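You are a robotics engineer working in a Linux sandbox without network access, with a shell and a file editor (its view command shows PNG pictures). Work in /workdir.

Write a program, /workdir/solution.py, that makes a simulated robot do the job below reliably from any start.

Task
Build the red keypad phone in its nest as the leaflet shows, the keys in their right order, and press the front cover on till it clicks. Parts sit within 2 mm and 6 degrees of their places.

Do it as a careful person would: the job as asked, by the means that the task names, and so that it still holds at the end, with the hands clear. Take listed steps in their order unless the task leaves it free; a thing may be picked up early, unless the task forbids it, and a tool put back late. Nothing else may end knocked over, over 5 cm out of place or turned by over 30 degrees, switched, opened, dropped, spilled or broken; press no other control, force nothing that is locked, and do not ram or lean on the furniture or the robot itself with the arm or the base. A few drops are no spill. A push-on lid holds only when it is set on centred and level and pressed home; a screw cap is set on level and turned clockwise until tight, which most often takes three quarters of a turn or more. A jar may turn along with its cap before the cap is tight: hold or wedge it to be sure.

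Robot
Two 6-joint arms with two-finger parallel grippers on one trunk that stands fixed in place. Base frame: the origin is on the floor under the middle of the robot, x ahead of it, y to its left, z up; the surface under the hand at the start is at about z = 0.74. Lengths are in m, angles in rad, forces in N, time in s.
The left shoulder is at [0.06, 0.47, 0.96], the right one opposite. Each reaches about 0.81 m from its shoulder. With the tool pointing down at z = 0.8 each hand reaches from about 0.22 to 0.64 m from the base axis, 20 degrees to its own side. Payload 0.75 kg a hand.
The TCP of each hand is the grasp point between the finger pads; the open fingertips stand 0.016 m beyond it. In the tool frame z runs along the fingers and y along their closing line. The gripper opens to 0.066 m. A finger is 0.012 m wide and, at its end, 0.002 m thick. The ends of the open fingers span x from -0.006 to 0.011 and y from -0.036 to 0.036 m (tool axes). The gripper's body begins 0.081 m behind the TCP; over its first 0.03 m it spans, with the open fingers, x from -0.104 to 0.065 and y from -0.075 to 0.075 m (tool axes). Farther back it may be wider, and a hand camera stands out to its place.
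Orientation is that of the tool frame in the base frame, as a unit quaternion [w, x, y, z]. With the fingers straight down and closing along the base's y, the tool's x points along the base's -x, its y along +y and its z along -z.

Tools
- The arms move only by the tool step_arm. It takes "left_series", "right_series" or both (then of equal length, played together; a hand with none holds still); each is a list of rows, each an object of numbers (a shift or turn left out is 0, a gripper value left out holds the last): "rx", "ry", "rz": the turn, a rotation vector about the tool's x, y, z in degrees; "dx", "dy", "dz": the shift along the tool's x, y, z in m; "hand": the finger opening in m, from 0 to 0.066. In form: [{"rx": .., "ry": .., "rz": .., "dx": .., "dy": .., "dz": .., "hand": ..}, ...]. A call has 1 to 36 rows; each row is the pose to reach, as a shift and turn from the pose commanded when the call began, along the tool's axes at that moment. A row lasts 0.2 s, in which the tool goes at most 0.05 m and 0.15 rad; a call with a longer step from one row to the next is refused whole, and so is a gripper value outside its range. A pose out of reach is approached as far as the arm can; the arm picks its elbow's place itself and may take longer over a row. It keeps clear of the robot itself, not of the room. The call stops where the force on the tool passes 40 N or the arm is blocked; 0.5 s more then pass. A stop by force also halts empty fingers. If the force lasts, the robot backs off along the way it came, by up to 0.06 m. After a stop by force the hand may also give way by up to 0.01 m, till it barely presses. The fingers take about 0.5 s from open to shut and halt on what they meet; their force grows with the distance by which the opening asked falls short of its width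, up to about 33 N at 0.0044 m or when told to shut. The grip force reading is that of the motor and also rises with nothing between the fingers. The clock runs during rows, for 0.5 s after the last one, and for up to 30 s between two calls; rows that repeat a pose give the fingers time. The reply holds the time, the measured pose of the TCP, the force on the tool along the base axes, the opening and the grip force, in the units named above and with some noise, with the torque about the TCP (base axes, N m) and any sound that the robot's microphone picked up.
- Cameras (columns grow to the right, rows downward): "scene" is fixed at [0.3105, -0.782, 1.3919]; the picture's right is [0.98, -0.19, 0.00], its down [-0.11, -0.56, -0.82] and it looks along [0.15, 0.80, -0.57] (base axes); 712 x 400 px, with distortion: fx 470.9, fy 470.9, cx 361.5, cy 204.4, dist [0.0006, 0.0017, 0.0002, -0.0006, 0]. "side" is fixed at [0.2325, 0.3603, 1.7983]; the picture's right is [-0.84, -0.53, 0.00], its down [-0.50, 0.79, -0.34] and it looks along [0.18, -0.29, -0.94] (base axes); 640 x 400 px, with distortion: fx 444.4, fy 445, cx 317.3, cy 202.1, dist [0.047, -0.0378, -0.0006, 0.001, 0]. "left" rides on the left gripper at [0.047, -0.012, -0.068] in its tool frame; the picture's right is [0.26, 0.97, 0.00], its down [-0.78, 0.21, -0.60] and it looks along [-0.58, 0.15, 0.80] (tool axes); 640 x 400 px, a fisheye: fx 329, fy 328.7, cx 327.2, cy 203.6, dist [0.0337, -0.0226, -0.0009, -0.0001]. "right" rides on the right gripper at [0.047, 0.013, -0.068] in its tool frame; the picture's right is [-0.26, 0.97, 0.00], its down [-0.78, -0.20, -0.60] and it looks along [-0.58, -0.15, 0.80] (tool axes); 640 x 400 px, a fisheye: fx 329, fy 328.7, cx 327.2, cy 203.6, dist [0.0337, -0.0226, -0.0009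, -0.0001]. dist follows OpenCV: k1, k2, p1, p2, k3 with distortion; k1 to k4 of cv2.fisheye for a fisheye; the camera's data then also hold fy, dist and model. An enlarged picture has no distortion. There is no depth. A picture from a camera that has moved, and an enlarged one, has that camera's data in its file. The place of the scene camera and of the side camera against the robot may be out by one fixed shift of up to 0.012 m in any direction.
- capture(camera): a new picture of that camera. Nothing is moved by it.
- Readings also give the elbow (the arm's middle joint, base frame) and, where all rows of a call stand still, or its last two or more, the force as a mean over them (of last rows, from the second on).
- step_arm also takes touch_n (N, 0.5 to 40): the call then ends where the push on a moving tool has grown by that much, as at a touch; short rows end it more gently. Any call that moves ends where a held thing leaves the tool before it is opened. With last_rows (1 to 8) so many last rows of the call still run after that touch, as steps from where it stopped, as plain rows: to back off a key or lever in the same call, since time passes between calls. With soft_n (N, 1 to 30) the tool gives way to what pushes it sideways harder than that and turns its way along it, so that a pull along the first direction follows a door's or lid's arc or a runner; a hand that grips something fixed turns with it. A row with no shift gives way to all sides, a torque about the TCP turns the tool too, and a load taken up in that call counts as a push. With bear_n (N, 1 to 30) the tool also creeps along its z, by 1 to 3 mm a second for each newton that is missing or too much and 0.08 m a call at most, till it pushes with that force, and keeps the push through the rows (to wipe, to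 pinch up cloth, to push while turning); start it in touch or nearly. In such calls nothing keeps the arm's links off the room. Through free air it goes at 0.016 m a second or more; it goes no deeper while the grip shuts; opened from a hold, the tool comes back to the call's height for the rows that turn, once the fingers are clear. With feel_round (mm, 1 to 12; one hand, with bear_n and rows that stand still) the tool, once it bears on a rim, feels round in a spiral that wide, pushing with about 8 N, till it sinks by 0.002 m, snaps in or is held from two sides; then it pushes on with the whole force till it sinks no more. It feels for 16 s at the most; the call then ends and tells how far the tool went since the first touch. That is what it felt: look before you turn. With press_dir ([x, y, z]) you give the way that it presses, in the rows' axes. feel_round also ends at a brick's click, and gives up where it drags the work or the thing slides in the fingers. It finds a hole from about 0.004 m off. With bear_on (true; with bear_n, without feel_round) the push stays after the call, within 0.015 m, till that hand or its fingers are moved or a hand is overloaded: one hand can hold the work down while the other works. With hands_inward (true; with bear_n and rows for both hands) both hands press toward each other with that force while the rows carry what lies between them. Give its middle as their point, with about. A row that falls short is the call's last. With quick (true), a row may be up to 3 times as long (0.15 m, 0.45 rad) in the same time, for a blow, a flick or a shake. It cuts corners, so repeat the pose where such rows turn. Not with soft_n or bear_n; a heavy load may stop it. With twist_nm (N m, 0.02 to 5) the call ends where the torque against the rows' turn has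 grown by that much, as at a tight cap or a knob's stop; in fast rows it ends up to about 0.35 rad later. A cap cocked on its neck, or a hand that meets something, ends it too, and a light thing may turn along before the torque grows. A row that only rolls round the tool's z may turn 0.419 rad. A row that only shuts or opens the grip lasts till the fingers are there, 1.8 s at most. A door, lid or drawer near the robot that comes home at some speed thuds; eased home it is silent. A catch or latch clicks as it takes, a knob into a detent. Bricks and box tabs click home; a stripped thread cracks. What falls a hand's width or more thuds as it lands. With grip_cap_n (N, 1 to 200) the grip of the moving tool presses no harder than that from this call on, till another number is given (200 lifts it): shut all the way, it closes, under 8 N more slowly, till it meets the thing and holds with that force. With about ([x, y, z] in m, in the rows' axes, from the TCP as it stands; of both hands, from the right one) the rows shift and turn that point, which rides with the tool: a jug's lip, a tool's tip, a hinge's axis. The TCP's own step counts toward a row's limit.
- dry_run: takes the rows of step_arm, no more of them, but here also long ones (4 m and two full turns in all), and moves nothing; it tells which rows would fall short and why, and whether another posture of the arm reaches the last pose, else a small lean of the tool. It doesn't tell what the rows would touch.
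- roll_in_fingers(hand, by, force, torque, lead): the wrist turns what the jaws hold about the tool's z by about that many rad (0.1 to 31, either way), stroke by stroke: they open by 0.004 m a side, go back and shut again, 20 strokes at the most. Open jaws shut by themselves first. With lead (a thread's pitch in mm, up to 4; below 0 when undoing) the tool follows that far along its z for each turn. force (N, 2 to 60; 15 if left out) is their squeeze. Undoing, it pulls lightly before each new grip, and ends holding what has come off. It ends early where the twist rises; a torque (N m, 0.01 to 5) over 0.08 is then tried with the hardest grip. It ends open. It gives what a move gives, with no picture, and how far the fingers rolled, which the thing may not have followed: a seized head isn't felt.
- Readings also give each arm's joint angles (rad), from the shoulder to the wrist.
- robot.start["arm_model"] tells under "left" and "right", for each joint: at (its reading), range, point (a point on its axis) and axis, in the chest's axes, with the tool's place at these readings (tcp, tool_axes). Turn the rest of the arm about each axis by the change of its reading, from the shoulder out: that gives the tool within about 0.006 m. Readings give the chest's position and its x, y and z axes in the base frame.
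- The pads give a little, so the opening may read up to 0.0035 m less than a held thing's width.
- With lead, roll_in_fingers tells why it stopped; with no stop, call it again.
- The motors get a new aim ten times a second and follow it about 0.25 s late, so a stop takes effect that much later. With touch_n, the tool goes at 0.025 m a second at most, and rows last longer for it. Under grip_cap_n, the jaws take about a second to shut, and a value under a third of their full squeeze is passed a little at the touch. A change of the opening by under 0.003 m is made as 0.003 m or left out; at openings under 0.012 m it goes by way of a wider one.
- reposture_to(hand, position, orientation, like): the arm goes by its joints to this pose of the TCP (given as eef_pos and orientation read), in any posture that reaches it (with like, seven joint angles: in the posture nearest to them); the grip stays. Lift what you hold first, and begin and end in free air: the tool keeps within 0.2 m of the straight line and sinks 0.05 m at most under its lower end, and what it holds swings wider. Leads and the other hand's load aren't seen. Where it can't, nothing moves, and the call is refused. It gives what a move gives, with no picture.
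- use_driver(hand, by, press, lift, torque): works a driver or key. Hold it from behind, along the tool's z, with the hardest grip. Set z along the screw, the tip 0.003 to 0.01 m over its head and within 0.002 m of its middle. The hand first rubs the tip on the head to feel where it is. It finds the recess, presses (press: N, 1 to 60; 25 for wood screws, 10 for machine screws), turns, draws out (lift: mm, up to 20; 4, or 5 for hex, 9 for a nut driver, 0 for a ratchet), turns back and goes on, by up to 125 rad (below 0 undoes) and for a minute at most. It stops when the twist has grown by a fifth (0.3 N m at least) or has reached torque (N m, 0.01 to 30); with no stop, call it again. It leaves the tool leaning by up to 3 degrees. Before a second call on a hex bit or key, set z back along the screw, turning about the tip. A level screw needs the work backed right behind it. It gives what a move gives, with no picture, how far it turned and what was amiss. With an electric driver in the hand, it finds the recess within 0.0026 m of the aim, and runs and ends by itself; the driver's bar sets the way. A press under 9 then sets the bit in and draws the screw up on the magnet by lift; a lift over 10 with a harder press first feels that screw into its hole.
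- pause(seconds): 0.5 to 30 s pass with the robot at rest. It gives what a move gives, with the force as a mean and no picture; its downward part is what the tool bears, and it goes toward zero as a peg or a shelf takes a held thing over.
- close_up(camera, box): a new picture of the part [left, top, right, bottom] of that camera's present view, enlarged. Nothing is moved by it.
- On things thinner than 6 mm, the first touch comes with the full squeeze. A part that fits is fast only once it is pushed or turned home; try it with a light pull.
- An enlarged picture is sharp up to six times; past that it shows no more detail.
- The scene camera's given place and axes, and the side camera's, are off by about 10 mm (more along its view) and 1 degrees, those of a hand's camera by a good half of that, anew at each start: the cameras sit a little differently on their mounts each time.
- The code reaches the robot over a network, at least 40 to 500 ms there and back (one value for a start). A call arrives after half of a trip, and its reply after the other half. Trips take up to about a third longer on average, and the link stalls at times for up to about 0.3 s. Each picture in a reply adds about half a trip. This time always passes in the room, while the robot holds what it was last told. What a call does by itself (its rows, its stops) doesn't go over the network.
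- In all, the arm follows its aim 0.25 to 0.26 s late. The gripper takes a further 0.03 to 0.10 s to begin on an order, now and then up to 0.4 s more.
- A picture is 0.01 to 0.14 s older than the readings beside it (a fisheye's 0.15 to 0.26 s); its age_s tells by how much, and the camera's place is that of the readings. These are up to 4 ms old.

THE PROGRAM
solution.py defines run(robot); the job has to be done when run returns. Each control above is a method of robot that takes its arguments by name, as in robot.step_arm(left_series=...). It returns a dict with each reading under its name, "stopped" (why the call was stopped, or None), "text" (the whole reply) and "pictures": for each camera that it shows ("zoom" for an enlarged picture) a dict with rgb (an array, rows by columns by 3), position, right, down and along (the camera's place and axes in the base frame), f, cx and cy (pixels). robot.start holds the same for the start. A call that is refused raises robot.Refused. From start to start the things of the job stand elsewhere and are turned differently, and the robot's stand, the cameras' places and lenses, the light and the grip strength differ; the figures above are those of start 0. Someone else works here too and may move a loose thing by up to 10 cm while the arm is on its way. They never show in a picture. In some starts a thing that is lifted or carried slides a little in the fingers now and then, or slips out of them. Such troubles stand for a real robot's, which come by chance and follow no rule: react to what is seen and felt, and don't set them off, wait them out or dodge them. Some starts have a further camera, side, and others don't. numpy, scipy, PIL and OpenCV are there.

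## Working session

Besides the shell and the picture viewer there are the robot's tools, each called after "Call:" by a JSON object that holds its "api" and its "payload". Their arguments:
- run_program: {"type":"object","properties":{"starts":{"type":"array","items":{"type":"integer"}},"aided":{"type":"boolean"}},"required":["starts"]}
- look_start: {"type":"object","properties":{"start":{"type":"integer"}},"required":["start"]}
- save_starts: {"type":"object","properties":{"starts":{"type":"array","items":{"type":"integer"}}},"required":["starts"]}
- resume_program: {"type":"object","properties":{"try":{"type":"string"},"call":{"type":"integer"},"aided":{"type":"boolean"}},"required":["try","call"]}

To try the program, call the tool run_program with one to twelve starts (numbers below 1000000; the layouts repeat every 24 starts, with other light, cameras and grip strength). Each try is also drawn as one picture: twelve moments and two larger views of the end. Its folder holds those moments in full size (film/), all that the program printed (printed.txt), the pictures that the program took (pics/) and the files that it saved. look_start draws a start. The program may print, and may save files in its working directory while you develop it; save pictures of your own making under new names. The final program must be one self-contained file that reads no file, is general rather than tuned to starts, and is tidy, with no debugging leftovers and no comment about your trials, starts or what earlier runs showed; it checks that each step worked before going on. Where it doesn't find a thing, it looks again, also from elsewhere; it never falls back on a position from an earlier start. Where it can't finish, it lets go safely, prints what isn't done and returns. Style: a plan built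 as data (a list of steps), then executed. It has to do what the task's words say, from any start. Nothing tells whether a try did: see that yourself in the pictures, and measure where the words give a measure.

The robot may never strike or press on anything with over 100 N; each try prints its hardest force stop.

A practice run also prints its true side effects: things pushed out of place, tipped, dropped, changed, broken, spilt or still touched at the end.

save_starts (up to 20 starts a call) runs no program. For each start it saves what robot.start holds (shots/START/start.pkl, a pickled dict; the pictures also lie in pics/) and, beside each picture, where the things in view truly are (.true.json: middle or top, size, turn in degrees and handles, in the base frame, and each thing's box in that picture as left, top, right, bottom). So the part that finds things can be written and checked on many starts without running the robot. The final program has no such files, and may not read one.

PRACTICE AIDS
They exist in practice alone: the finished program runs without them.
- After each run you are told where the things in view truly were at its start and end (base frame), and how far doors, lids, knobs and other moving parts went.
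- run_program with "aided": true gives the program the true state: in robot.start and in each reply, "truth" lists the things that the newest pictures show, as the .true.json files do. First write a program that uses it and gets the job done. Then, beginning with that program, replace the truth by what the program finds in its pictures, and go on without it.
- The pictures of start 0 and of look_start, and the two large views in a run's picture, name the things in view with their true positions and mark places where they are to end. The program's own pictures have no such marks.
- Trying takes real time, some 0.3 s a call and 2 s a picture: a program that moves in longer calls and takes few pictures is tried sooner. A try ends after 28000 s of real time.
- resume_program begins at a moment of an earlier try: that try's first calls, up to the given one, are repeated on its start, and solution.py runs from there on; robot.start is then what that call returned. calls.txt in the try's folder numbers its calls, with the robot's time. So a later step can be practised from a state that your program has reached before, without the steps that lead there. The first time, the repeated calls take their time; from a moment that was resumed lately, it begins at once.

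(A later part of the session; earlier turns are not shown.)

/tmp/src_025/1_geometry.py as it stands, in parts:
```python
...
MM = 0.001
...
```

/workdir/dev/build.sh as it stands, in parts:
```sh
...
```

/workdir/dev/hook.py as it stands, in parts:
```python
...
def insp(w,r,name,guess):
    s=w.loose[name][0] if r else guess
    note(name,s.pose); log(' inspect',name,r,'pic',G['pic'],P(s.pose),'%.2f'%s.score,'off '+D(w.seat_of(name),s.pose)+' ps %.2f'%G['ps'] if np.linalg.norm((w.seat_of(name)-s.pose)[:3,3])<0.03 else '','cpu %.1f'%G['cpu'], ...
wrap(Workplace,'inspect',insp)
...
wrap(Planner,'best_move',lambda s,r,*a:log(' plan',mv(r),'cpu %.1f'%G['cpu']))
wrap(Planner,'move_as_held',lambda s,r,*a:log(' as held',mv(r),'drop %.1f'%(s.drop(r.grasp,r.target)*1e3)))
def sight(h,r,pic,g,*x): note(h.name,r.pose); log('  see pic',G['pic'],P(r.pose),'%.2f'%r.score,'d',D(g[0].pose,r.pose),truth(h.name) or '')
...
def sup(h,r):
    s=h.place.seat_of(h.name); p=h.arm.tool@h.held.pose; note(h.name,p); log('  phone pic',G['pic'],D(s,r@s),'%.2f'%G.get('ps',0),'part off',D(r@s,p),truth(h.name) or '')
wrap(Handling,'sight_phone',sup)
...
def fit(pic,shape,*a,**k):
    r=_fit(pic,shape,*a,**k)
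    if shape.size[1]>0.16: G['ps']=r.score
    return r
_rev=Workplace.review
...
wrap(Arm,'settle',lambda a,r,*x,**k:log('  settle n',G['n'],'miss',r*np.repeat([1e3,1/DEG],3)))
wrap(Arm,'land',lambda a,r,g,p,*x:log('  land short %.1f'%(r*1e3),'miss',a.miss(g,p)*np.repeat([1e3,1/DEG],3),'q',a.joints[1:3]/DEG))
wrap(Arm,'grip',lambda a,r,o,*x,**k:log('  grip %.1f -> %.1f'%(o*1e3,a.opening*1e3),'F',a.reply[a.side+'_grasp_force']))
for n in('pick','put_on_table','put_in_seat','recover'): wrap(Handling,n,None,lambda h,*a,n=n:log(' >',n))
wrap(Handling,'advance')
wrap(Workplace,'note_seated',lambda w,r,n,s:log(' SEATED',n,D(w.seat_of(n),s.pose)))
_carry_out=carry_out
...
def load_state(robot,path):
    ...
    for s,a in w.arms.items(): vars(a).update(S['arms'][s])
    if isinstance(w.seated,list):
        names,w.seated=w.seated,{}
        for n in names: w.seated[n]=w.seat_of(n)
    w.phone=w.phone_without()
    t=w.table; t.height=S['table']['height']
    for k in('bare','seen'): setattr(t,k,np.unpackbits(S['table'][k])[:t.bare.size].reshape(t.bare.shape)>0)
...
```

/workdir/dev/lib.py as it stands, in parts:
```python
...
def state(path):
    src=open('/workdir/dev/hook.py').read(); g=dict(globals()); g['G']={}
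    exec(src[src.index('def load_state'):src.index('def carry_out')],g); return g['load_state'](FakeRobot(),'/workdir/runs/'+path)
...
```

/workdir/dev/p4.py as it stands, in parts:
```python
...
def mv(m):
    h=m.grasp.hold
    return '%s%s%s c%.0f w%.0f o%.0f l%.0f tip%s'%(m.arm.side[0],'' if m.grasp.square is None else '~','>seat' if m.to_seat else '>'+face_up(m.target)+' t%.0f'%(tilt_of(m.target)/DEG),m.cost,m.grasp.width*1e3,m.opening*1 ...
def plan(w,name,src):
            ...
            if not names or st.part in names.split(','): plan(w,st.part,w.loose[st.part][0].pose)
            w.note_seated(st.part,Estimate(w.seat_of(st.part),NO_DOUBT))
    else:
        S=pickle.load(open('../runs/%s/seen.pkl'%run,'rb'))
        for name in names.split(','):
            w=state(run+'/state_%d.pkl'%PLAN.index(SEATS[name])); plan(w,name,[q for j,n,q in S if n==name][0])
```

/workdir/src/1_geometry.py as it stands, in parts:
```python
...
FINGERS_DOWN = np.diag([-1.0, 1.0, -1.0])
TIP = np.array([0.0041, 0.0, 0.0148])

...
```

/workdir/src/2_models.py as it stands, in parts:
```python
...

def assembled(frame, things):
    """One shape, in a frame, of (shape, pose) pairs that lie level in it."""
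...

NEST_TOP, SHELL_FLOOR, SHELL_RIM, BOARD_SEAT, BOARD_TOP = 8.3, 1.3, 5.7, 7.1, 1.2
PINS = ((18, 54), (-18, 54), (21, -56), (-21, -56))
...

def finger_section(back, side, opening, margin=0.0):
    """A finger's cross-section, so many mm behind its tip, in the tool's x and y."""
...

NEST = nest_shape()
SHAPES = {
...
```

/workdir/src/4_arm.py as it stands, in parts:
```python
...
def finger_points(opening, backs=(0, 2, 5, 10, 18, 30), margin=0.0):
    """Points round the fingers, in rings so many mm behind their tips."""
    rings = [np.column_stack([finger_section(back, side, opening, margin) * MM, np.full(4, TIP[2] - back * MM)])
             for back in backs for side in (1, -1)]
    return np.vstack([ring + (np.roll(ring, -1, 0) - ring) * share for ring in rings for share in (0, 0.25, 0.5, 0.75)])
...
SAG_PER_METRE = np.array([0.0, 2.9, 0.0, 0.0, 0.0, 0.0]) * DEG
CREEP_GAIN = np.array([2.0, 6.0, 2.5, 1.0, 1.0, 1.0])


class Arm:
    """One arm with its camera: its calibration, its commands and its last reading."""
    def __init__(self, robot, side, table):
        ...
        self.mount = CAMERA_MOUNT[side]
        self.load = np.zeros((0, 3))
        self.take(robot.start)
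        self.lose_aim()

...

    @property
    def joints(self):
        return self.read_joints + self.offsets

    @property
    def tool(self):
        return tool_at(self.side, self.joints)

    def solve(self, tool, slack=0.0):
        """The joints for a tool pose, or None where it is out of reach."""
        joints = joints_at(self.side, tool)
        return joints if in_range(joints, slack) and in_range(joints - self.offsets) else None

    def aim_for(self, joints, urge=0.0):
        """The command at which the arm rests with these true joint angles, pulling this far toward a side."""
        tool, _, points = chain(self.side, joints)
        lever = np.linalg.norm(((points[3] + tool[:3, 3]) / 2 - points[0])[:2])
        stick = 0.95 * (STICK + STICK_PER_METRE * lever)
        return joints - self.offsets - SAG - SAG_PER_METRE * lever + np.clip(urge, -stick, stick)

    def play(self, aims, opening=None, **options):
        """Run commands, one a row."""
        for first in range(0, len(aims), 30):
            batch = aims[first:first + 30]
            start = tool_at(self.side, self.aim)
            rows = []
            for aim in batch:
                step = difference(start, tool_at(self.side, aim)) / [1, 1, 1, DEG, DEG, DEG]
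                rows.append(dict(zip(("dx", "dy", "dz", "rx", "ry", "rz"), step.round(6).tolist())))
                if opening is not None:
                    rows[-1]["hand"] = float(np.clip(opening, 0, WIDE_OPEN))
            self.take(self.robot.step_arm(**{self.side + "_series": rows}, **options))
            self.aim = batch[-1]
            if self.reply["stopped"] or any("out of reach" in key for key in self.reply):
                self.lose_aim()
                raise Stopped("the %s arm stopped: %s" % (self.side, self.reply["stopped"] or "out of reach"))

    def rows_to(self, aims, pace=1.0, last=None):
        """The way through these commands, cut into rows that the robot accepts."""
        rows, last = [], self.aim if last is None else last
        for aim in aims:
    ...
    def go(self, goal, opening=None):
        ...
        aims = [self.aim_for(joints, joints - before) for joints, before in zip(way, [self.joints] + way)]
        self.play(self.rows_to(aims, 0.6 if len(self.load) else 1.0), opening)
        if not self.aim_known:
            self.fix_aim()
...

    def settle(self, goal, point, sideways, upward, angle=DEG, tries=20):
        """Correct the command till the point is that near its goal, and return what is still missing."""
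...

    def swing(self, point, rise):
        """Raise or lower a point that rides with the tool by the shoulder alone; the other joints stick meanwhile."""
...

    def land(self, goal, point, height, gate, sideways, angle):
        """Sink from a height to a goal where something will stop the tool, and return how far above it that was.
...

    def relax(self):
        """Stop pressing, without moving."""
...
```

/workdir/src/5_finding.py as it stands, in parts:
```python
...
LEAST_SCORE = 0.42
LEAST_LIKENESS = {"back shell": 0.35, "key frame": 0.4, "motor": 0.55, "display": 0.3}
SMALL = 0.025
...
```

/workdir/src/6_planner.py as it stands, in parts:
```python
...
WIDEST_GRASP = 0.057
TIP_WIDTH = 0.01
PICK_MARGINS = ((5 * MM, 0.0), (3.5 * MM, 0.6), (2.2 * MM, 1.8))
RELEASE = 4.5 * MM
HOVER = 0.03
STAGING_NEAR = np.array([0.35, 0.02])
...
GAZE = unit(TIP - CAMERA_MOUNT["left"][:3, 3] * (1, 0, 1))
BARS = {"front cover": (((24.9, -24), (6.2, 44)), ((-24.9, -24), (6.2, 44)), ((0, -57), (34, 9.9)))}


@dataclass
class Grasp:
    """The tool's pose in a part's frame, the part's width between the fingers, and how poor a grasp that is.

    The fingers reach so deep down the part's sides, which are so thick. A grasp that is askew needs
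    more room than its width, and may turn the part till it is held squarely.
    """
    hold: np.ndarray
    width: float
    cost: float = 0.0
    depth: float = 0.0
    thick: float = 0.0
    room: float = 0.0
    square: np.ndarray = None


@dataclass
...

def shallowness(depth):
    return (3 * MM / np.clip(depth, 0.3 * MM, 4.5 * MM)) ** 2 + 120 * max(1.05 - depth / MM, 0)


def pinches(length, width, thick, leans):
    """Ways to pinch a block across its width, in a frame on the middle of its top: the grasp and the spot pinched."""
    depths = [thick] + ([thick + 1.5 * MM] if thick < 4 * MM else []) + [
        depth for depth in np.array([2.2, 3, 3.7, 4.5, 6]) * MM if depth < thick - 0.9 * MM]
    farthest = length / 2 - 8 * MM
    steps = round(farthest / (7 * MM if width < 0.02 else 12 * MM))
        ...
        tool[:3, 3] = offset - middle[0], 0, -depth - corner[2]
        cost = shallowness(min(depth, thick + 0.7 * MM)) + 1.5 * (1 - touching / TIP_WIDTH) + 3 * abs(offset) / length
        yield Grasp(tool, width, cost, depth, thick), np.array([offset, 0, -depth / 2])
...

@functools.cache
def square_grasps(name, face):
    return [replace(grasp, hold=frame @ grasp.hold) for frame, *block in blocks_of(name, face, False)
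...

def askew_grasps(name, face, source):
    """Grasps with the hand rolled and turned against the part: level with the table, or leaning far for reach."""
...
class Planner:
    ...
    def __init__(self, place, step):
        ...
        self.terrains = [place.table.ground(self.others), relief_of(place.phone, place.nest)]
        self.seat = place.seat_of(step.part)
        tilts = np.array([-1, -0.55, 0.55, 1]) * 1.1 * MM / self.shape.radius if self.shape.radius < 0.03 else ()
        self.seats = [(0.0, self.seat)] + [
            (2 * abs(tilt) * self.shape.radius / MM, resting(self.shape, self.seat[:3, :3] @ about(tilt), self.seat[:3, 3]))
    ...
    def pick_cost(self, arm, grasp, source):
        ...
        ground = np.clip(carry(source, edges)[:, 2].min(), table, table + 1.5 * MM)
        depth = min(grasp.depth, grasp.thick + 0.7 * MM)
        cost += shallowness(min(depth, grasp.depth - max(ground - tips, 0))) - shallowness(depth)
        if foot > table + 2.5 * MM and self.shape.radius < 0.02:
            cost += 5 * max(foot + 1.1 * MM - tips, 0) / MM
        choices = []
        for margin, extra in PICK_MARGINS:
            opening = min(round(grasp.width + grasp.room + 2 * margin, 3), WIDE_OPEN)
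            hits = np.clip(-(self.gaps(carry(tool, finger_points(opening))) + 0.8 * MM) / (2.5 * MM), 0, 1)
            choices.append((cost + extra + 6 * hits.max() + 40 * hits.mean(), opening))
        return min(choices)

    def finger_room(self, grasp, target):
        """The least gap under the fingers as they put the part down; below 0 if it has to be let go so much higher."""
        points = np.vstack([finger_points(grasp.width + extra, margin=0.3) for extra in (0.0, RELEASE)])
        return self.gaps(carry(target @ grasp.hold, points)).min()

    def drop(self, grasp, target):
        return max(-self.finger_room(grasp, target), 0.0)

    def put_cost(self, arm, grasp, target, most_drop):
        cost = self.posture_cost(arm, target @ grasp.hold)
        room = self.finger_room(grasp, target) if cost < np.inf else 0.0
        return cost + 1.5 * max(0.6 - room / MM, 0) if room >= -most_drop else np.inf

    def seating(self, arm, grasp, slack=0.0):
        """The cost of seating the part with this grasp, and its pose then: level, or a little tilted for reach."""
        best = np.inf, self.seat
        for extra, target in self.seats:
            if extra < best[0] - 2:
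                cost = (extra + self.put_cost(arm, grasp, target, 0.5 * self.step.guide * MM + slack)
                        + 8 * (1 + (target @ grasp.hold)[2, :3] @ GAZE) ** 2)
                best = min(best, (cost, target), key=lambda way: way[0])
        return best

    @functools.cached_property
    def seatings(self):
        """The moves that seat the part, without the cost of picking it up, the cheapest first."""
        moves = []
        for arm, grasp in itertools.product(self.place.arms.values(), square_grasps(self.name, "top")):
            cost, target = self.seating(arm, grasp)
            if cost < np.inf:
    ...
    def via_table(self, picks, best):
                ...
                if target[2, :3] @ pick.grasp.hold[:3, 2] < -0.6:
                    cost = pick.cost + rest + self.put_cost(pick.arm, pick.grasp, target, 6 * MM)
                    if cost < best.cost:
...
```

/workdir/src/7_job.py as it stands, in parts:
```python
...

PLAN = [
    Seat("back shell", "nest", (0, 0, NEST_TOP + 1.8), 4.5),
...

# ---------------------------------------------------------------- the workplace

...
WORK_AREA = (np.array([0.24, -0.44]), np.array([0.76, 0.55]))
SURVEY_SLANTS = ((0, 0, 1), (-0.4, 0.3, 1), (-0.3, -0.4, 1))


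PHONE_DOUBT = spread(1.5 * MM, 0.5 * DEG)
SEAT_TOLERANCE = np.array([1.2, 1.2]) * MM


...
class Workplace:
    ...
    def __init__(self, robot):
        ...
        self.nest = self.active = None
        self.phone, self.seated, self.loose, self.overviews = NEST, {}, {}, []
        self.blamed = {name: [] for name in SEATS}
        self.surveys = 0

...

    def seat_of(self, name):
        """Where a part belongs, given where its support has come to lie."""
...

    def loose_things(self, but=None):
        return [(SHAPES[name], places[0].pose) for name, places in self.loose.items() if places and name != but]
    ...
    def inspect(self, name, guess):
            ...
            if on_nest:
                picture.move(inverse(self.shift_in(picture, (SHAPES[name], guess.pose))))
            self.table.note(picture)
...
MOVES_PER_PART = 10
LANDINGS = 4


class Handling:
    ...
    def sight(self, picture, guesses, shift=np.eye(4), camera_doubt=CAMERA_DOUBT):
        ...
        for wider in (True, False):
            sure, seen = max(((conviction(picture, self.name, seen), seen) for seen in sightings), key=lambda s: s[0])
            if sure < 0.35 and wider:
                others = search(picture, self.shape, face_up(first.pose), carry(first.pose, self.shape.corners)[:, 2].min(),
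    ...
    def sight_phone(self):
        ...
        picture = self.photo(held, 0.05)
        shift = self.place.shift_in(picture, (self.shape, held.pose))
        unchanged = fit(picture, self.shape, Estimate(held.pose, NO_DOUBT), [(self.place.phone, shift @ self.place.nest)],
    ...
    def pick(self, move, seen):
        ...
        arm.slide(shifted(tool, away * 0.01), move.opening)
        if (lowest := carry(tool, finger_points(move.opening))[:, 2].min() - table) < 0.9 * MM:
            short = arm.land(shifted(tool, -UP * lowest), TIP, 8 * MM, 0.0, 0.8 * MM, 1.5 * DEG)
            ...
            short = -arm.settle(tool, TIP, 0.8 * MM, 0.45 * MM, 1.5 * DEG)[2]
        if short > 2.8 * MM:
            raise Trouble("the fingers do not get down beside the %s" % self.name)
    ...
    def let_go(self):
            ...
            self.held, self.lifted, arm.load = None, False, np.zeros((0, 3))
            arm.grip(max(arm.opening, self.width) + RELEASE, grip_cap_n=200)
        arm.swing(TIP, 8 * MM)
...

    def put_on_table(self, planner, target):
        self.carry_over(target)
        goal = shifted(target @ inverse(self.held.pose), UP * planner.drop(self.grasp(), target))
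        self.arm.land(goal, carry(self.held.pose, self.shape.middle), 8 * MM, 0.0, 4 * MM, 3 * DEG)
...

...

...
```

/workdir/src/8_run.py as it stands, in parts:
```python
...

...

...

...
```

```bash
cd /workdir/dev && cat > e1.py <<'EOF'
from ed import *
sub(1,"TIP = np.array([0.0041, 0.0, 0.0148])","TIP = np.array([0.0041, 0.0, 0.016])")
# ---- models
between(2,"def finger_section","NEST = nest_shape()",'''UNSEEN_TIP = 1.2


def finger_section(back, side, opening, margin=0.0):
    """A finger's cross-section, so many mm behind its visible end, in the tool's x and y."""
    inner, middle = opening / MM / 2 - 0.2, TIP[0] / MM
    return span(middle - 5 - 0.368 * back - margin, middle + 5 + 0.199 * back + margin,
                side * (inner + 0.103 * back - margin), side * (inner + 1.45 + 0.448 * back + margin))


def fingers_shape(opening, near, far, margin=0.0):
    """Both fingers in the tool's frame, between two distances behind their visible ends."""
    tip = TIP[2] / MM - UNSEEN_TIP
    return Shape((30, 60, 30), [
        Slab("dark", tip - far, tip - near + margin, finger_section(far, side, opening, margin), (),
             finger_section(near, side, opening, margin), 0.8) for side in (1, -1)])


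''')
between(2,"def assembled","NEST_TOP, SHELL_FLOOR",'''def assembled(things):
    """One shape of (shape, position in mm) pairs, with the size of the first."""
    slabs = []
    for shape, (x, y, z) in things:
        def moved(outline):
            return None if outline is None else outline + (x, y)

        slabs += [Slab(slab.colour, round(slab.bottom + z, 2), round(slab.top + z, 2), moved(slab.outline),
                       tuple(map(moved, slab.holes)), moved(slab.top_outline), slab.shade, slab.trust)
                  for slab in shape.slabs]
    return Shape(things[0][0].size / MM, slabs)


''')
# ---- arm
sub(4,'''    rings = [np.column_stack([finger_section(back, side, opening, margin) * MM, np.full(4, TIP[2] - back * MM)])
             for back in backs for side in (1, -1)]''','''    rings = [np.column_stack([finger_section(max(back - UNSEEN_TIP, UNSEEN_TIP), side, opening, margin) * MM,
                              np.full(4, TIP[2] - back * MM)]) for back in backs for side in (1, -1)]''')
sub(4,'''CREEP_GAIN = np.array([2.0, 6.0, 2.5, 1.0, 1.0, 1.0])
''','''CREEP_GAIN = np.array([2.0, 6.0, 2.5, 1.0, 1.0, 1.0])
STIFFNESS = np.array([100.0, 265.0, 227.0, 30.0, 80.0, 30.0])
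LANDING_DRIFT = 0.7 * MM
''')
sub(4,'''        self.load = np.zeros((0, 3))
        self.take(robot.start)''','''        self.load = np.zeros((0, 3))
        self.clicks = 0
        self.take(robot.start)''')
sub(4,'''            self.aim = batch[-1]
''','''            self.aim = batch[-1]
            self.clicks += "click" in self.reply["text"].lower()
''')
sub(4,'''        self.play(self.rows_to(aims, 0.6 if len(self.load) else 1.0), opening)
''','''        uncapped = {"grip_cap_n": 200} if opening else {}
        self.play(self.rows_to(aims, 0.6 if len(self.load) else 1.0), opening, **uncapped)
''')
between(4,"    def settle(","    def swing(",'''    def settle(self, goal, points, tolerance, yaw=0.0, steady=False):
        """Correct the command till points that ride with the tool are near their goals; return what is still missing.

        The tolerance is given along two level axes, turned by the yaw, and upward. To be steady,
        the points must also be bound to stay within it for a moment as the arm creeps on.
        """
        joints, middle, tries = joints_at(self.side, goal), points.mean(axis=0), 45 if steady else 20
        weights = np.repeat([1, max(np.linalg.norm(points - middle, axis=1).max(), 0.02)], 3)
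        ease = np.array([1, 0.5, 1, 0.7, 0.7, 1])
        slopes = weights[:, None] * jacobian(self.side, joints, carry(goal, middle)) * ease
        solver = ease[:, None] * np.linalg.solve(slopes.T @ slopes + 1e-5 * np.eye(6), slopes.T) * weights
        learnt, before = np.zeros(6), None
        for done in range(tries):
            now = (carry(goal, points) - carry(self.tool, points)) @ about_z(yaw) / tolerance
            off, limit = np.abs(now).max(), 1 + 1.5 * (done / tries) ** 2
            ahead = np.inf if before is None else np.abs(now + 0.7 * (now - before)).max()
            if off < limit and (ahead < limit or not steady):
                break
            if steady and off < 1.4 * limit and (before is None or ahead < off - 0.05):
                before = now
                self.play([self.aim])
                continue
            step = solver @ (self.miss(goal, middle) * (1, 1, 1, 0.5, 0.5, 0.7))
            self.play(self.rows_to([self.aim_for(joints, CREEP_GAIN * step) + learnt]))
            learnt, before = np.clip(learnt + np.clip(0.5 * step, -0.1 * DEG, 0.1 * DEG), -DEG, DEG), None
        return self.miss(goal, middle)

''')
between(4,"    def land(","    def relax(",'''    def land(self, goal, points, sideways):
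        """Sink along the shoulder's arc to a goal where something will stop the tool; return how far above it that was."""
        middle = points.mean(axis=0)
        arc = jacobian(self.side, joints_at(self.side, goal), carry(goal, middle))[:3, 1]
        inward = unit((SHOULDER[self.side] - goal[:3, 3]) * (1, 1, 0))
        above = shifted(goal, arc / arc[2] * 8 * MM + inward * LANDING_DRIFT)
        if abs(self.miss(above, middle)[2]) > 3 * MM:
            self.slide(above)
        self.settle(above, points, (sideways, sideways, max(sideways, 1.3 * MM)))
        for press in (3.5 * MM, 7 * MM):
            self.swing(middle, self.miss(goal, middle)[2] - press)
            if self.miss(goal, middle)[2] > -0.7 * MM:
                break
        return -self.miss(goal, middle)[2]

    def push(self, joints, point, force):
        """Push straight down with a point that rides with the tool, and that just touches in this posture."""
        urge = -force * jacobian(self.side, joints, carry(tool_at(self.side, joints), point))[2] / STIFFNESS
        aim = self.aim_for(joints, urge) + urge
        self.play(self.rows_to([aim], 0.15) + [aim])

''')
# ---- finding
sub(5,'"key frame": 0.4,','"key frame": 0.25,')
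# ---- planner
sub(6,'''BARS = {"front cover": (((24.9, -24), (6.2, 44)), ((-24.9, -24), (6.2, 44)), ((0, -57), (34, 9.9)))}
''','''
# Bars that can be pinched apart from a part's outline, as (middle, size) in mm.
BARS = {"front cover": (((24.9, -24), (6.2, 44)), ((-24.9, -24), (6.2, 44)), ((0, -57), (34, 9.9)))}
# Low walls by which a thin part can be lifted, as (middle, size, room beside them for a fingertip) in mm.
WALLS = {"board": (((0, 11.85), (45.9, 7.6), 1.4), ((0, 52.4), (17.9, 9.9), 3.5),
                   ((19.15, 27), (7.6, 37.9), 3.5), ((-19.15, 27), (7.6, 37.9), 3.5))}
WALL_HEIGHT = 2 * MM
''')
sub(6,'''    more room than its width, and may turn the part till it is held squarely.
''','''    more room than its width, and may turn the part till it is held squarely. In a grasp with a ledge,
    the fingertips are set down on the part itself, that far from its walls.
''')
sub(6,'''    square: np.ndarray = None
''','''    square: np.ndarray = None
    ledge: float = 0.0
''')
between(6,"def shallowness","    farthest =",'''def shallowness(depth):
    return (4 * MM / np.clip(depth, 0.3 * MM, 5 * MM)) ** 2 + 120 * max(1.6 - depth / MM, 0)


def pinches(length, width, thick, leans):
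    """Ways to pinch a block across its width, in a frame on the middle of its top: the grasp and the spot pinched."""
    depths = [thick] + ([thick + 2.2 * MM] if thick < 4 * MM else []) + [
        depth for depth in np.array([2.2, 3, 3.7, 4.5, 6]) * MM if depth < thick - 0.4 * MM]
''')
sub(6,"shallowness(min(depth, thick + 0.7 * MM))","shallowness(min(depth, thick + OVERLAP))")
sub(6,"min(grasp.depth, grasp.thick + 0.7 * MM)","min(grasp.depth, grasp.thick + OVERLAP)")
sub(6,"TIP_WIDTH = 0.01\n","TIP_WIDTH = 0.01\nOVERLAP = 1.2 * MM\n")
between(6,"@functools.cache\ndef square_grasps","def askew_grasps",'''def wall_grasps(name):
    shape = SHAPES[name]
    for (centre, size, ledge), back in itertools.product(WALLS.get(name, ()), (0, np.pi)):
        frame = pose(about_z(back + np.pi / 2 * (size[0] > size[1])), np.array([*centre, 0]) * MM + UP * shape.size[2])
        lever = abs(frame[:3, 3] @ frame[:3, 0])
        for grasp, _ in pinches(min(size) * MM, max(size) * MM, WALL_HEIGHT, LEANS):
            if grasp.depth == WALL_HEIGHT:
                yield replace(grasp, hold=shifted(frame, UP * WALL_HEIGHT) @ grasp.hold, ledge=ledge * MM,
                              cost=grasp.cost + 30 * lever + 2 / ledge)


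@functools.cache
def square_grasps(name, face):
    return [replace(grasp, hold=frame @ grasp.hold) for frame, *block in blocks_of(name, face, False)
            for grasp, _ in pinches(*block, LEANS)] + list(wall_grasps(name))


''')
sub(6,"RELEASE = 4.5 * MM\n","LEANS = np.arange(-45, 46, 5) * DEG\nRELEASE = 4.5 * MM\n")
sub(6,'''        self.seat = place.seat_of(step.part)
''','''        self.seat = place.seat_of(step.part)
        self.rise = (step.guide + 1) * MM + 0.004 * self.shape.radius
''')
between(6,"        if foot > table + 2.5 * MM and","    @functools.cached_property\n    def seatings",'''        if foot > table + 2.5 * MM and self.shape.radius < 0.02:
            cost += 5 * max(foot + 0.5 * MM - tips, 0) / MM
        choices = []
        for margin, extra in [(grasp.ledge, 0.0)] if grasp.ledge else PICK_MARGINS:
            opening = min(round(grasp.width + grasp.room + 2 * margin, 4), WIDE_OPEN)
            points = carry(grasp.hold, finger_points(opening))
            hits = np.clip(-(self.gaps(carry(source, points)) + 0.8 * MM) / (2.5 * MM), 0, 1)
            if grasp.ledge:
                hits *= (np.abs(points[:, :2]) > self.shape.size[:2] / 2 + 2 * MM).any(axis=1)
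            choices.append((cost + extra + 6 * hits.max() + 40 * hits.mean(), opening))
        return min(choices)

    def finger_room(self, grasp, target):
        """The least gap under the fingers as they let the part go in this pose."""
        points = np.vstack([finger_points(grasp.width + extra, margin=0.6) for extra in (0.0, RELEASE)])
        return self.gaps(carry(target @ grasp.hold, points)).min()

    def put_cost(self, arm, grasp, target, good_room, least_room):
        cost = self.posture_cost(arm, target @ grasp.hold)
        room = self.finger_room(grasp, target) if cost < np.inf else 0.0
        return cost + 1.3 * max(good_room - room, 0) / MM if room >= least_room else np.inf

    def seating(self, arm, grasp, slack=0.0):
        """The cost of seating the part with this grasp, and its pose then: level, or a little tilted for reach."""
        best = np.inf, self.seat
        for extra, target in self.seats:
            if extra < best[0] - 2:
                hidden = 8 * (1 + (target @ grasp.hold)[2, :3] @ GAZE) ** 2 + 3 * (grasp.width < 8 * MM)
                cost = self.put_cost(arm, grasp, shifted(target, UP * self.rise), 2 * MM, -1 * MM - slack)
                best = min(best, (extra + hidden + cost, target), key=lambda way: way[0])
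        return best

    def release_over(self, grasp, target):
        """Where the part is let go: clear of its guides, and with the fingers clear of the phone."""
        above = shifted(target, UP * self.rise)
        return shifted(above, UP * max(0.5 * MM - self.finger_room(grasp, above), 0))

''')
sub(6,"self.put_cost(pick.arm, pick.grasp, target, 6 * MM)","self.put_cost(pick.arm, pick.grasp, target, 0.0, -6 * MM)")
# ---- job
between(7,"@dataclass\nclass Seat","@dataclass\nclass Press",'''@dataclass
class Seat:
    """Put a part on its support, at this place in the support's frame, between guides this tall.

    It is let go only when it is this near, along its own x and y. All in mm.
    """
    part: str
    support: str
    at: tuple
    guide: float
    near: tuple = (0.5, 0.5)


''')
between(7,"PLAN = [","# ---------------------------------------------------------------- the workplace",'''ROW_NEAR = (0.55, 0.3)
PLAN = [
    Seat("back shell", "nest", (0, 0, NEST_TOP + 1.45), 3.0, (1.1, 1.0)),
    Seat("motor", "back shell", (14.5, 34, SHELL_FLOOR), 2.7),
    Seat("speaker", "back shell", (-10.5, 34, SHELL_FLOOR), 2.7),
    Seat("battery", "back shell", (0, -18, SHELL_FLOOR), 2.7, (0.6, 0.6)),
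    Seat("board", "back shell", (0, 0, BOARD_SEAT), 4.9, (0.7, 0.6)),
    Seat("earpiece", "board", (0, 52.4, BOARD_TOP), 2.0, (0.45, 0.45)),
    Seat("display", "board", (0, 27, BOARD_TOP), 2.0),
    Seat("key frame", "board", (0, -27, BOARD_TOP), 3.7, (0.6, 0.6)),
    Seat("call row", "key frame", (0, 25, 0), 2.4, ROW_NEAR),
    Seat("row 123", "key frame", (0, 14, 0), 2.4, ROW_NEAR),
    Seat("row 456", "key frame", (0, 3, 0), 2.4, ROW_NEAR),
    Seat("row 789", "key frame", (0, -8, 0), 2.4, ROW_NEAR),
    Seat("row *0#", "key frame", (0, -19, 0), 2.4, ROW_NEAR),
    Seat("front cover", "back shell", (0, 0, SHELL_RIM), 2.6, (0.7, 0.6)),
    Press("front cover", ((0, 9.5),))]
SEATS = {step.part: step for step in PLAN if isinstance(step, Seat)}


def place_in_nest(name):
    return np.zeros(3) if name == "nest" else place_in_nest(SEATS[name].support) + SEATS[name].at


@functools.cache
def phone_of(*names):
    """The nest with these parts in their seats, as one shape."""
    return assembled([(NEST, np.zeros(3))] + [(SHAPES[name], place_in_nest(name)) for name in names])


''')
sub(7,'''SURVEY_SLANTS = ((0, 0, 1), (-0.4, 0.3, 1), (-0.3, -0.4, 1))


PHONE_DOUBT = spread(1.5 * MM, 0.5 * DEG)
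SEAT_TOLERANCE = np.array([1.2, 1.2]) * MM
''','''SURVEY_SLANTS = ((0, 0, 1), (-0.4, 0.3, 1), (-0.3, -0.4, 1))
PHONE_DOUBT = spread(1.5 * MM, 0.5 * DEG)
SUPPORT_DOUBT = spread(np.array([0.7, 0.7, 0.3]) * MM, np.array([0.3, 0.3, 0.8]) * DEG)
''')
sub(7,'''        self.phone, self.seated, self.loose, self.overviews = NEST, {}, {}, []
        self.blamed = {name: [] for name in SEATS}
''','''        self.seated, self.pressed, self.loose, self.overviews = [], [], {}, []
        self.blamed = {name: [] for name in SEATS}
''')
between(7,"    def seat_of(","    def loose_things(",'''    @property
    def phone(self):
        return phone_of(*self.seated)

    def seat_of(self, name):
        return self.nest @ pose(None, place_in_nest(name) * MM)

    def is_in_seat(self, name, seen, lenience=1.0):
        tolerance = np.array([2.0, np.clip(0.62 * SEATS[name].guide, 1.25, 2.0)]) * MM
        return (corner_gap(SHAPES[name], self.seat_of(name), seen.pose) < lenience * tolerance).all()

    def note_seated(self, name):
        self.seated.append(name)
        self.remember(name, [])

    def shift_in(self, picture, name, place):
        """The frame that moves the known phone, and above all a part's support, onto that in a picture.

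        The part itself is at this place, where it hides some of the phone.
        """
        view, support = copy.copy(picture), SEATS[name].support
        view.hiding = [(SHAPES[name], place), *picture.hiding]
        seen = fit(view, self.phone, Estimate(self.nest, PHONE_DOUBT), camera_doubt=NO_DOUBT)
        shift = seen.pose @ inverse(self.nest) if seen.score > 0.4 else np.eye(4)
        if support not in self.seated:
            return shift
        number = self.seated.index(support)
        view.hiding += [(SHAPES[later], shift @ self.seat_of(later)) for later in self.seated[number + 1:]]
        seen = fit(view, SHAPES[support], Estimate(shift @ self.seat_of(support), SUPPORT_DOUBT),
                   [(phone_of(*self.seated[:number]), shift @ self.nest)], NO_DOUBT)
        return seen.pose @ inverse(self.seat_of(support)) if seen.score > 0.45 else shift

    def review(self, pictures, newest):
        """Take back the uncovered parts that two pictures no longer show in their seats."""
        things = [(SHAPES[name], self.seat_of(name)) for name in self.seated] + [newest]
        for number, name in enumerate(list(self.seated)):
            if not any(overlapping(things[number], later) for later in things[number + 1:]):
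                guess = Estimate(self.seat_of(name), spread(0.7 * MM, 2 * DEG))
                behind = [(phone_of(*(other for other in self.seated if other != name)), self.nest), newest]
                sightings = [fit(picture, SHAPES[name], guess, behind) for picture in pictures]
                sure = max(conviction(picture, name, seen) for picture, seen in zip(pictures, sightings))
                if sure <= 0 or not self.is_in_seat(name, fused(*sightings), 1.25):
                    self.seated.remove(name)
                    self.remember(name, [guess])

''')
sub(7,"self.shift_in(picture, (SHAPES[name], guess.pose))","self.shift_in(picture, name, guess.pose)")
sub(7,"self.place.shift_in(picture, (self.shape, held.pose))","self.place.shift_in(picture, self.name, held.pose)")
sub(7,"place.note_seated(self.name, seen)","place.note_seated(self.name)")
sub(7,"LANDINGS = 4\n","LOOKS = 4\n")
sub(7,'''            sure, seen = max(((conviction(picture, self.name, seen), seen) for seen in sightings), key=lambda s: s[0])
''','''            sure, seen = max(((max(conviction(picture, self.name, seen), self.lifted * (seen.score - 0.55) / 2), seen)
                              for seen in sightings), key=lambda pair: pair[0])
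''')
between(7,"        if (lowest := carry(tool","        if short > 2.8",'''        tips = finger_points(move.opening, (0,))
        lowest = 0.0 if grasp.ledge else carry(tool, tips)[:, 2].min() - table
        if lowest < 0.9 * MM:
            short = arm.land(shifted(tool, -UP * lowest), tips, min(1.0 * MM, (move.opening - grasp.width) / 4))
        else:
            arm.settle(shifted(tool, away * 0.008), tips, np.array([1.3, 1.3, 2.8]) * MM)
            arm.slide(shifted(tool, away * 0.5 * MM))
            short = -arm.settle(tool, tips, np.array([1.0, 1.0, 0.65]) * MM)[2]
''')
sub(7,"arm.grip(max(arm.opening, self.width) + RELEASE, grip_cap_n=200)","arm.grip(max(arm.opening, self.width) + RELEASE)")
between(7,"    def put_on_table(","    def recover(",'''    def put_on_table(self, planner, target):
        self.carry_over(target)
        goal = shifted(target @ inverse(self.held.pose), UP * max(-planner.finger_room(self.grasp(), target), 0))
        self.arm.land(goal, self.arm.load, 4 * MM)
        self.arm.relax()
        self.let_go()

    def put_in_seat(self, planner, target):
        """Hold the part just over its guides, and let it slip in once pictures and readings agree that it is true."""
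        arm, goal = self.arm, None
        tolerance = np.append(np.array(self.step.near) * MM, 0.9 * MM + 0.004 * self.shape.radius)
        self.carry_over(target)
        arm.slide(shifted(planner.release_over(self.grasp(), target) @ inverse(self.held.pose), UP * 6 * MM))
        for look in range(LOOKS):
            before, shift = goal, self.sight_phone()
            goal = shift @ planner.release_over(self.grasp(), target) @ inverse(self.held.pose)
            if not look:
                arm.slide(shifted(goal, UP * 1.5 * MM))
                arm.settle(goal, arm.load, 1.6 * tolerance, yaw_of(target))
                continue
            arm.settle(goal, arm.load, tolerance, yaw_of(target), steady=True)
            if (np.abs((carry(goal, arm.load) - carry(before, arm.load)) @ target[:3, :3]) < 1.2 * tolerance).all():
                break
        self.let_go()

''')
between(8,"def press_home","# ---------------------------------------------------------------- the job",'''PRESS_FORCES = (8, 14, 20, 26, 32, 38, 45)


def pressing_pose(place, step, spot):
    """The arm and the tool pose for pressing a spot with the lower edge of the shut fingertips, and that edge."""
    planner, ways = Planner(place, SEATS[step.part]), []
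    for arm, yaw, lean in itertools.product(place.arms.values(), np.arange(0, 360, 15) * DEG, np.arange(15, 41, 5) * DEG):
        tool = tool_pose((0, 0, 0), yaw, lean)
        edge = TIP - (np.sign(tool[2, 0]) * TIP_WIDTH / 2, 0, 0)
        tool[:3, 3] = spot - carry(tool, edge)
        ways.append((planner.posture_cost(arm, tool) + planner.posture_cost(arm, shifted(tool, -UP * 0.05)), arm, tool, edge))
    cost, *way = min(ways, key=lambda way: way[0])
    if cost == np.inf:
        raise Trouble("no hand reaches the %s to press it" % step.part)
    return way


def press_home(place, step):
    """Press harder and harder till the part clicks."""
    shape, seat = SHAPES[step.part], place.seat_of(step.part)
    for point in step.points:
        spot = carry(seat, np.append(np.array(point) * MM, shape.size[2]))
        arm, tool, edge = pressing_pose(place, step, spot)
        place.use(arm.side).go(arm.solve(shifted(tool, UP * HOVER)), WIDE_OPEN)
        seen = fit(arm.photo(spot, shape.radius), shape, Estimate(seat, PHONE_DOUBT), [(place.phone, place.nest)])
        if conviction(arm.photo(spot, shape.radius), step.part, seen) <= 0:
            raise Lost("the %s is not where it should be" % step.part)
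        tool, clicks = seen.pose @ inverse(seat) @ tool, arm.clicks
        arm.grip(0.0)
        arm.land(tool, edge[None], 0.8 * MM)
        touching = arm.joints
        try:
            for force in PRESS_FORCES:
                arm.push(touching, edge, force)
                if arm.clicks > clicks:
                    break
        except Stopped:
            pass
        arm.push(touching, edge, 0.0)
        arm.swing(edge, 8 * MM)
        arm.slide(shifted(arm.tool, UP * HOVER))
        if arm.clicks > clicks:
            place.pressed.append(step.part)
            return
    raise Trouble("the %s does not click" % step.part)


''')
sub(8,'''        seen = fit(arm.photo(spot, shape.radius), shape, Estimate(seat, PHONE_DOUBT), [(place.phone, place.nest)])
        if conviction(arm.photo(spot, shape.radius), step.part, seen) <= 0:''','''        picture = arm.photo(spot, shape.radius)
        seen = fit(picture, shape, Estimate(seat, PHONE_DOUBT), [(place.phone, place.nest)])
        if conviction(picture, step.part, seen) <= 0:''')
EOF
python e1.py && python - <<'EOF'
s=open('/workdir/dev/hook.py').read()
s=s.replace("'drop %.1f'%(s.drop(r.grasp,r.target)*1e3)","'room %.1f'%(s.finger_room(r.grasp,shifted(r.target,UP*s.rise*r.to_seat))*1e3)")
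s=s.replace("lambda a,r,g,p,*x:log('  land short %.1f'%(r*1e3),'miss',a.miss(g,p)","lambda a,r,g,p,*x:log('  land short %.1f'%(r*1e3),'miss',a.miss(g,p.mean(0))")
s=s.replace("lambda w,r,n,s:log(' SEATED',n,D(w.seat_of(n),s.pose))","lambda w,r,n:log(' SEATED',n)")
s=s.replace("""    if isinstance(w.seated,list):
        names,w.seated=w.seated,{}
        for n in names: w.seated[n]=w.seat_of(n)
    w.phone=w.phone_without()
""","    w.seated=list(w.seated)\n")
s=s.replace("'' if m.grasp.square is None else '~'","'L' if m.grasp.ledge else '' if m.grasp.square is None else '~'")
s=s.replace("""    if shape.size[1]>0.16: G['ps']=r.score
""","""    if shape.size[1]>0.16: G['ps']=r.score; G['ss']=0
    elif a and a[0].covariance is SUPPORT_DOUBT: G['ss']=r.score
""")
s=s.replace("'%.2f'%G.get('ps',0),'part off'","'%.2f %.2f'%(G.get('ps',0),G.get('ss',0)),'part off'").replace("' ps %.2f'%G['ps']","' ps %.2f %.2f'%(G['ps'],G['ss'])")
s=s.replace("wrap(Handling,'advance')","wrap(Handling,'advance')\nwrap(Arm,'push',lambda a,r,j,p,f:log('  push',f,'F',a.reply[a.side+'_force'],'sunk',a.miss(tool_at(a.side,j),p)*np.repeat([1e3,1/DEG],3),'clicks',a.clicks))")
open('/workdir/dev/hook.py','w').write(s)
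s=open('/workdir/dev/p4.py').read()
s=s.replace("w.note_seated(st.part,Estimate(w.seat_of(st.part),NO_DOUBT))","w.note_seated(st.part)").replace("'' if m.grasp.square is None else '~'","'L' if m.grasp.ledge else '' if m.grasp.square is None else '~'")
s=s.replace("    else:\n        S=pickle","        if not names:\n            a,t,e=pressing_pose(w,PLAN[-1],carry(w.seat_of('front cover'),[0,0.0095,0.008])); print('  press',a.side,P(t),e*1e3,a.solve(t)/DEG)\n    else:\n        S=pickle")
open('/workdir/dev/p4.py','w').write(s)
EOF
ls ../runs | grep 023; export OMP_NUM_THREADS=1 OPENBLAS_NUM_THREADS=1; python p4.py 023_start0 025_start12:board 025_start1:board 025_start2:board,earpiece
```

```text
023_start21
023_start3
023_start4
023_start5
023_start8
023_start9
023_start0Traceback (most recent call last):
  File "/workdir/dev/p4.py", line 13, in <module>
    w=state(run+'/state_99.pkl')
  File "/workdir/dev/lib.py", line 33, in state
    exec(src[src.index('def load_state'):src.index('def carry_out')],g); return g['load_state'](FakeRobot(),'/workdir/runs/'+path)
                                                                                ~~~~~~~~~~~~~~~^^^^^^^^^^^^^^^^^^^^^^^^^^^^^^^^^^^
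  File "<string>", line 2, in load_state
FileNotFoundError: [Errno 2] No such file or directory: '/workdir/runs/023_start0/state_99.pkl'
```

```bash
cd /workdir/dev; export OMP_NUM_THREADS=1 OPENBLAS_NUM_THREADS=1; (python p4.py 023_start3 023_start21:board > /tmp/a.txt 2>&1 &  python p4.py 025_start12:board 025_start1:board 025_start2:board,earpiece 025_start0:board 023_start4 > /tmp/b.txt 2>&1; wait); cat /tmp/a.txt /tmp/b.txt
```

```text
023_start3
  back shell t 0 l>seat c3 w56 o66 l30 tip[  0 -27   3] 0s
  motor      t 4 l>seat c5 w10 o20 l40 tip[2 1 5] 2s
  speaker    t 1 l>seat c6 w20 o30 l40 tip[0 2 5] 0s
  battery    t 0 l>seat c2 w34 o44 l35 tip[0 0 3] 0s
  board      t 7 l>seat c5 w50 o60 l30 tip[  0 -24   0] 0s
  earpiece   t16 l~>top t0 c24 w6 o28 l14 tip[0 0 3] 2s
  display    t19 r>top t0 c18 w42 o49 l20 tip[0 1 2] 1s
  key frame  t16 r>seat c19 w49 o59 l-35 tip[  0 -11   1] 1s
  call row   t 1 r>seat c10 w9 o19 l40 tip[11  0  5] 1s
  row 123    t 0 l>seat c3 w41 o51 l35 tip[0 1 5] 2s
  row 456    t 0 r>seat c14 w9 o19 l35 tip[11  0  6] 2s
  row 789    t25 r>seat c8 w41 o51 l40 tip[0 2 6] 2s
  row *0#    t 1 r>seat c6 w41 o51 l40 tip[0 1 5] 2s
  front cover t 0 r~>top t10 c13 w10 o20 l25 tip[  0 -57   4] 6s
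  press left [541.9 28.8 779.2|y-30.0 t150.0] [-0.9  0.  16. ] [-44.7   56.34  58.05  12.16  37.05 157.44]
023_start21
  board      t 0 lL>seat c10 w38 o45 l35 tip[-16  27   4] 0s
025_start12
  board      t 0 lL>seat c19 w46 o49 l30 tip[ 0 14  4] 1s
025_start1
  board      t 1 l>seat c5 w50 o60 l20 tip[  0 -51   0] 0s
025_start2
  board      t 5 l>seat c5 w50 o60 l25 tip[  0 -37   0] 0s
  earpiece   t 2 l>seat c11 w14 o24 l40 tip[0 3 5] 0s
025_start0
  board      t15 lL>seat c10 w38 o45 l25 tip[-17  27   3] 0s
023_start4
  back shell t 1 l>top t0 c8 w56 o66 l20 tip[0 0 3] 1s
  motor      t 3 l>seat c16 w10 o20 l30 tip[0 2 5] 11s
  speaker    t 1 l>seat c4 w14 o24 l35 tip[1 0 4] 1s
  battery    t19 l>seat c2 w34 o44 l15 tip[0 0 3] 0s
  board      t 9 l>seat c3 w50 o60 l20 tip[  0 -13   0] 0s
  earpiece   t 4 l>seat c19 w14 o24 l35 tip[0 3 4] 1s
  display    t21 r>top t0 c17 w34 o41 l35 tip[10  0  4] 3s
  key frame  t10 l>seat c4 w49 o59 l25 tip[0 0 0] 0s
  call row   t 1 r>top t0 c8 w41 o51 l-15 tip[0 0 3] 2s
  row 123    t 1 l>seat c1 w41 o51 l20 tip[0 0 3] 2s
  row 456    t 1 r~>top t0 c19 w9 o23 l33 tip[11  0  6] 3s
  row 789    t25 r~>top t14 c13 w9 o24 l49 tip[-1  0  4] 5s
  row *0#    t 0 r>top t0 c7 w41 o51 l0 tip[0 0 0] 2s
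  front cover t 1 r>top t0 c7 w56 o66 l5 tip[0 0 2] 1s
  press left [540.0 88.3 779.7|y-60.0 t160.0] [-0.9  0.  16. ] [ -35.88   53.4    60.82  -10.86   47.92 -149.86]
```

```bash
cd /workdir/dev; cat > x5.py <<'EOF'
PLAN[:]=[s for s in PLAN if s.part in ('back shell','board','key frame','call row','front cover')]
MOVES_PER_PART=3
def work(place):
    for step in PLAN:
        if isinstance(step,Seat) and step.support!='nest' and step.support not in place.seated: continue
        if isinstance(step,Press):
            G['text']=1
            if step.part not in place.seated: place.seated.append(step.part)
        try:
            while not is_done(place,step): carry_out(place,step)
        except Trouble as e: log('SKIP',e)
    place.seated.remove('front cover'); place.loose['front cover']=[Estimate(place.seat_of('front cover'),PHONE_DOUBT)]; place.locate('front cover')
EOF
./build.sh hook.py x5.py; python -m pyflakes ../solution.py 2>/dev/null | head; python -c "import ast;ast.parse(open('/workdir/solution.py').read())"
```

```text
(no output)
```

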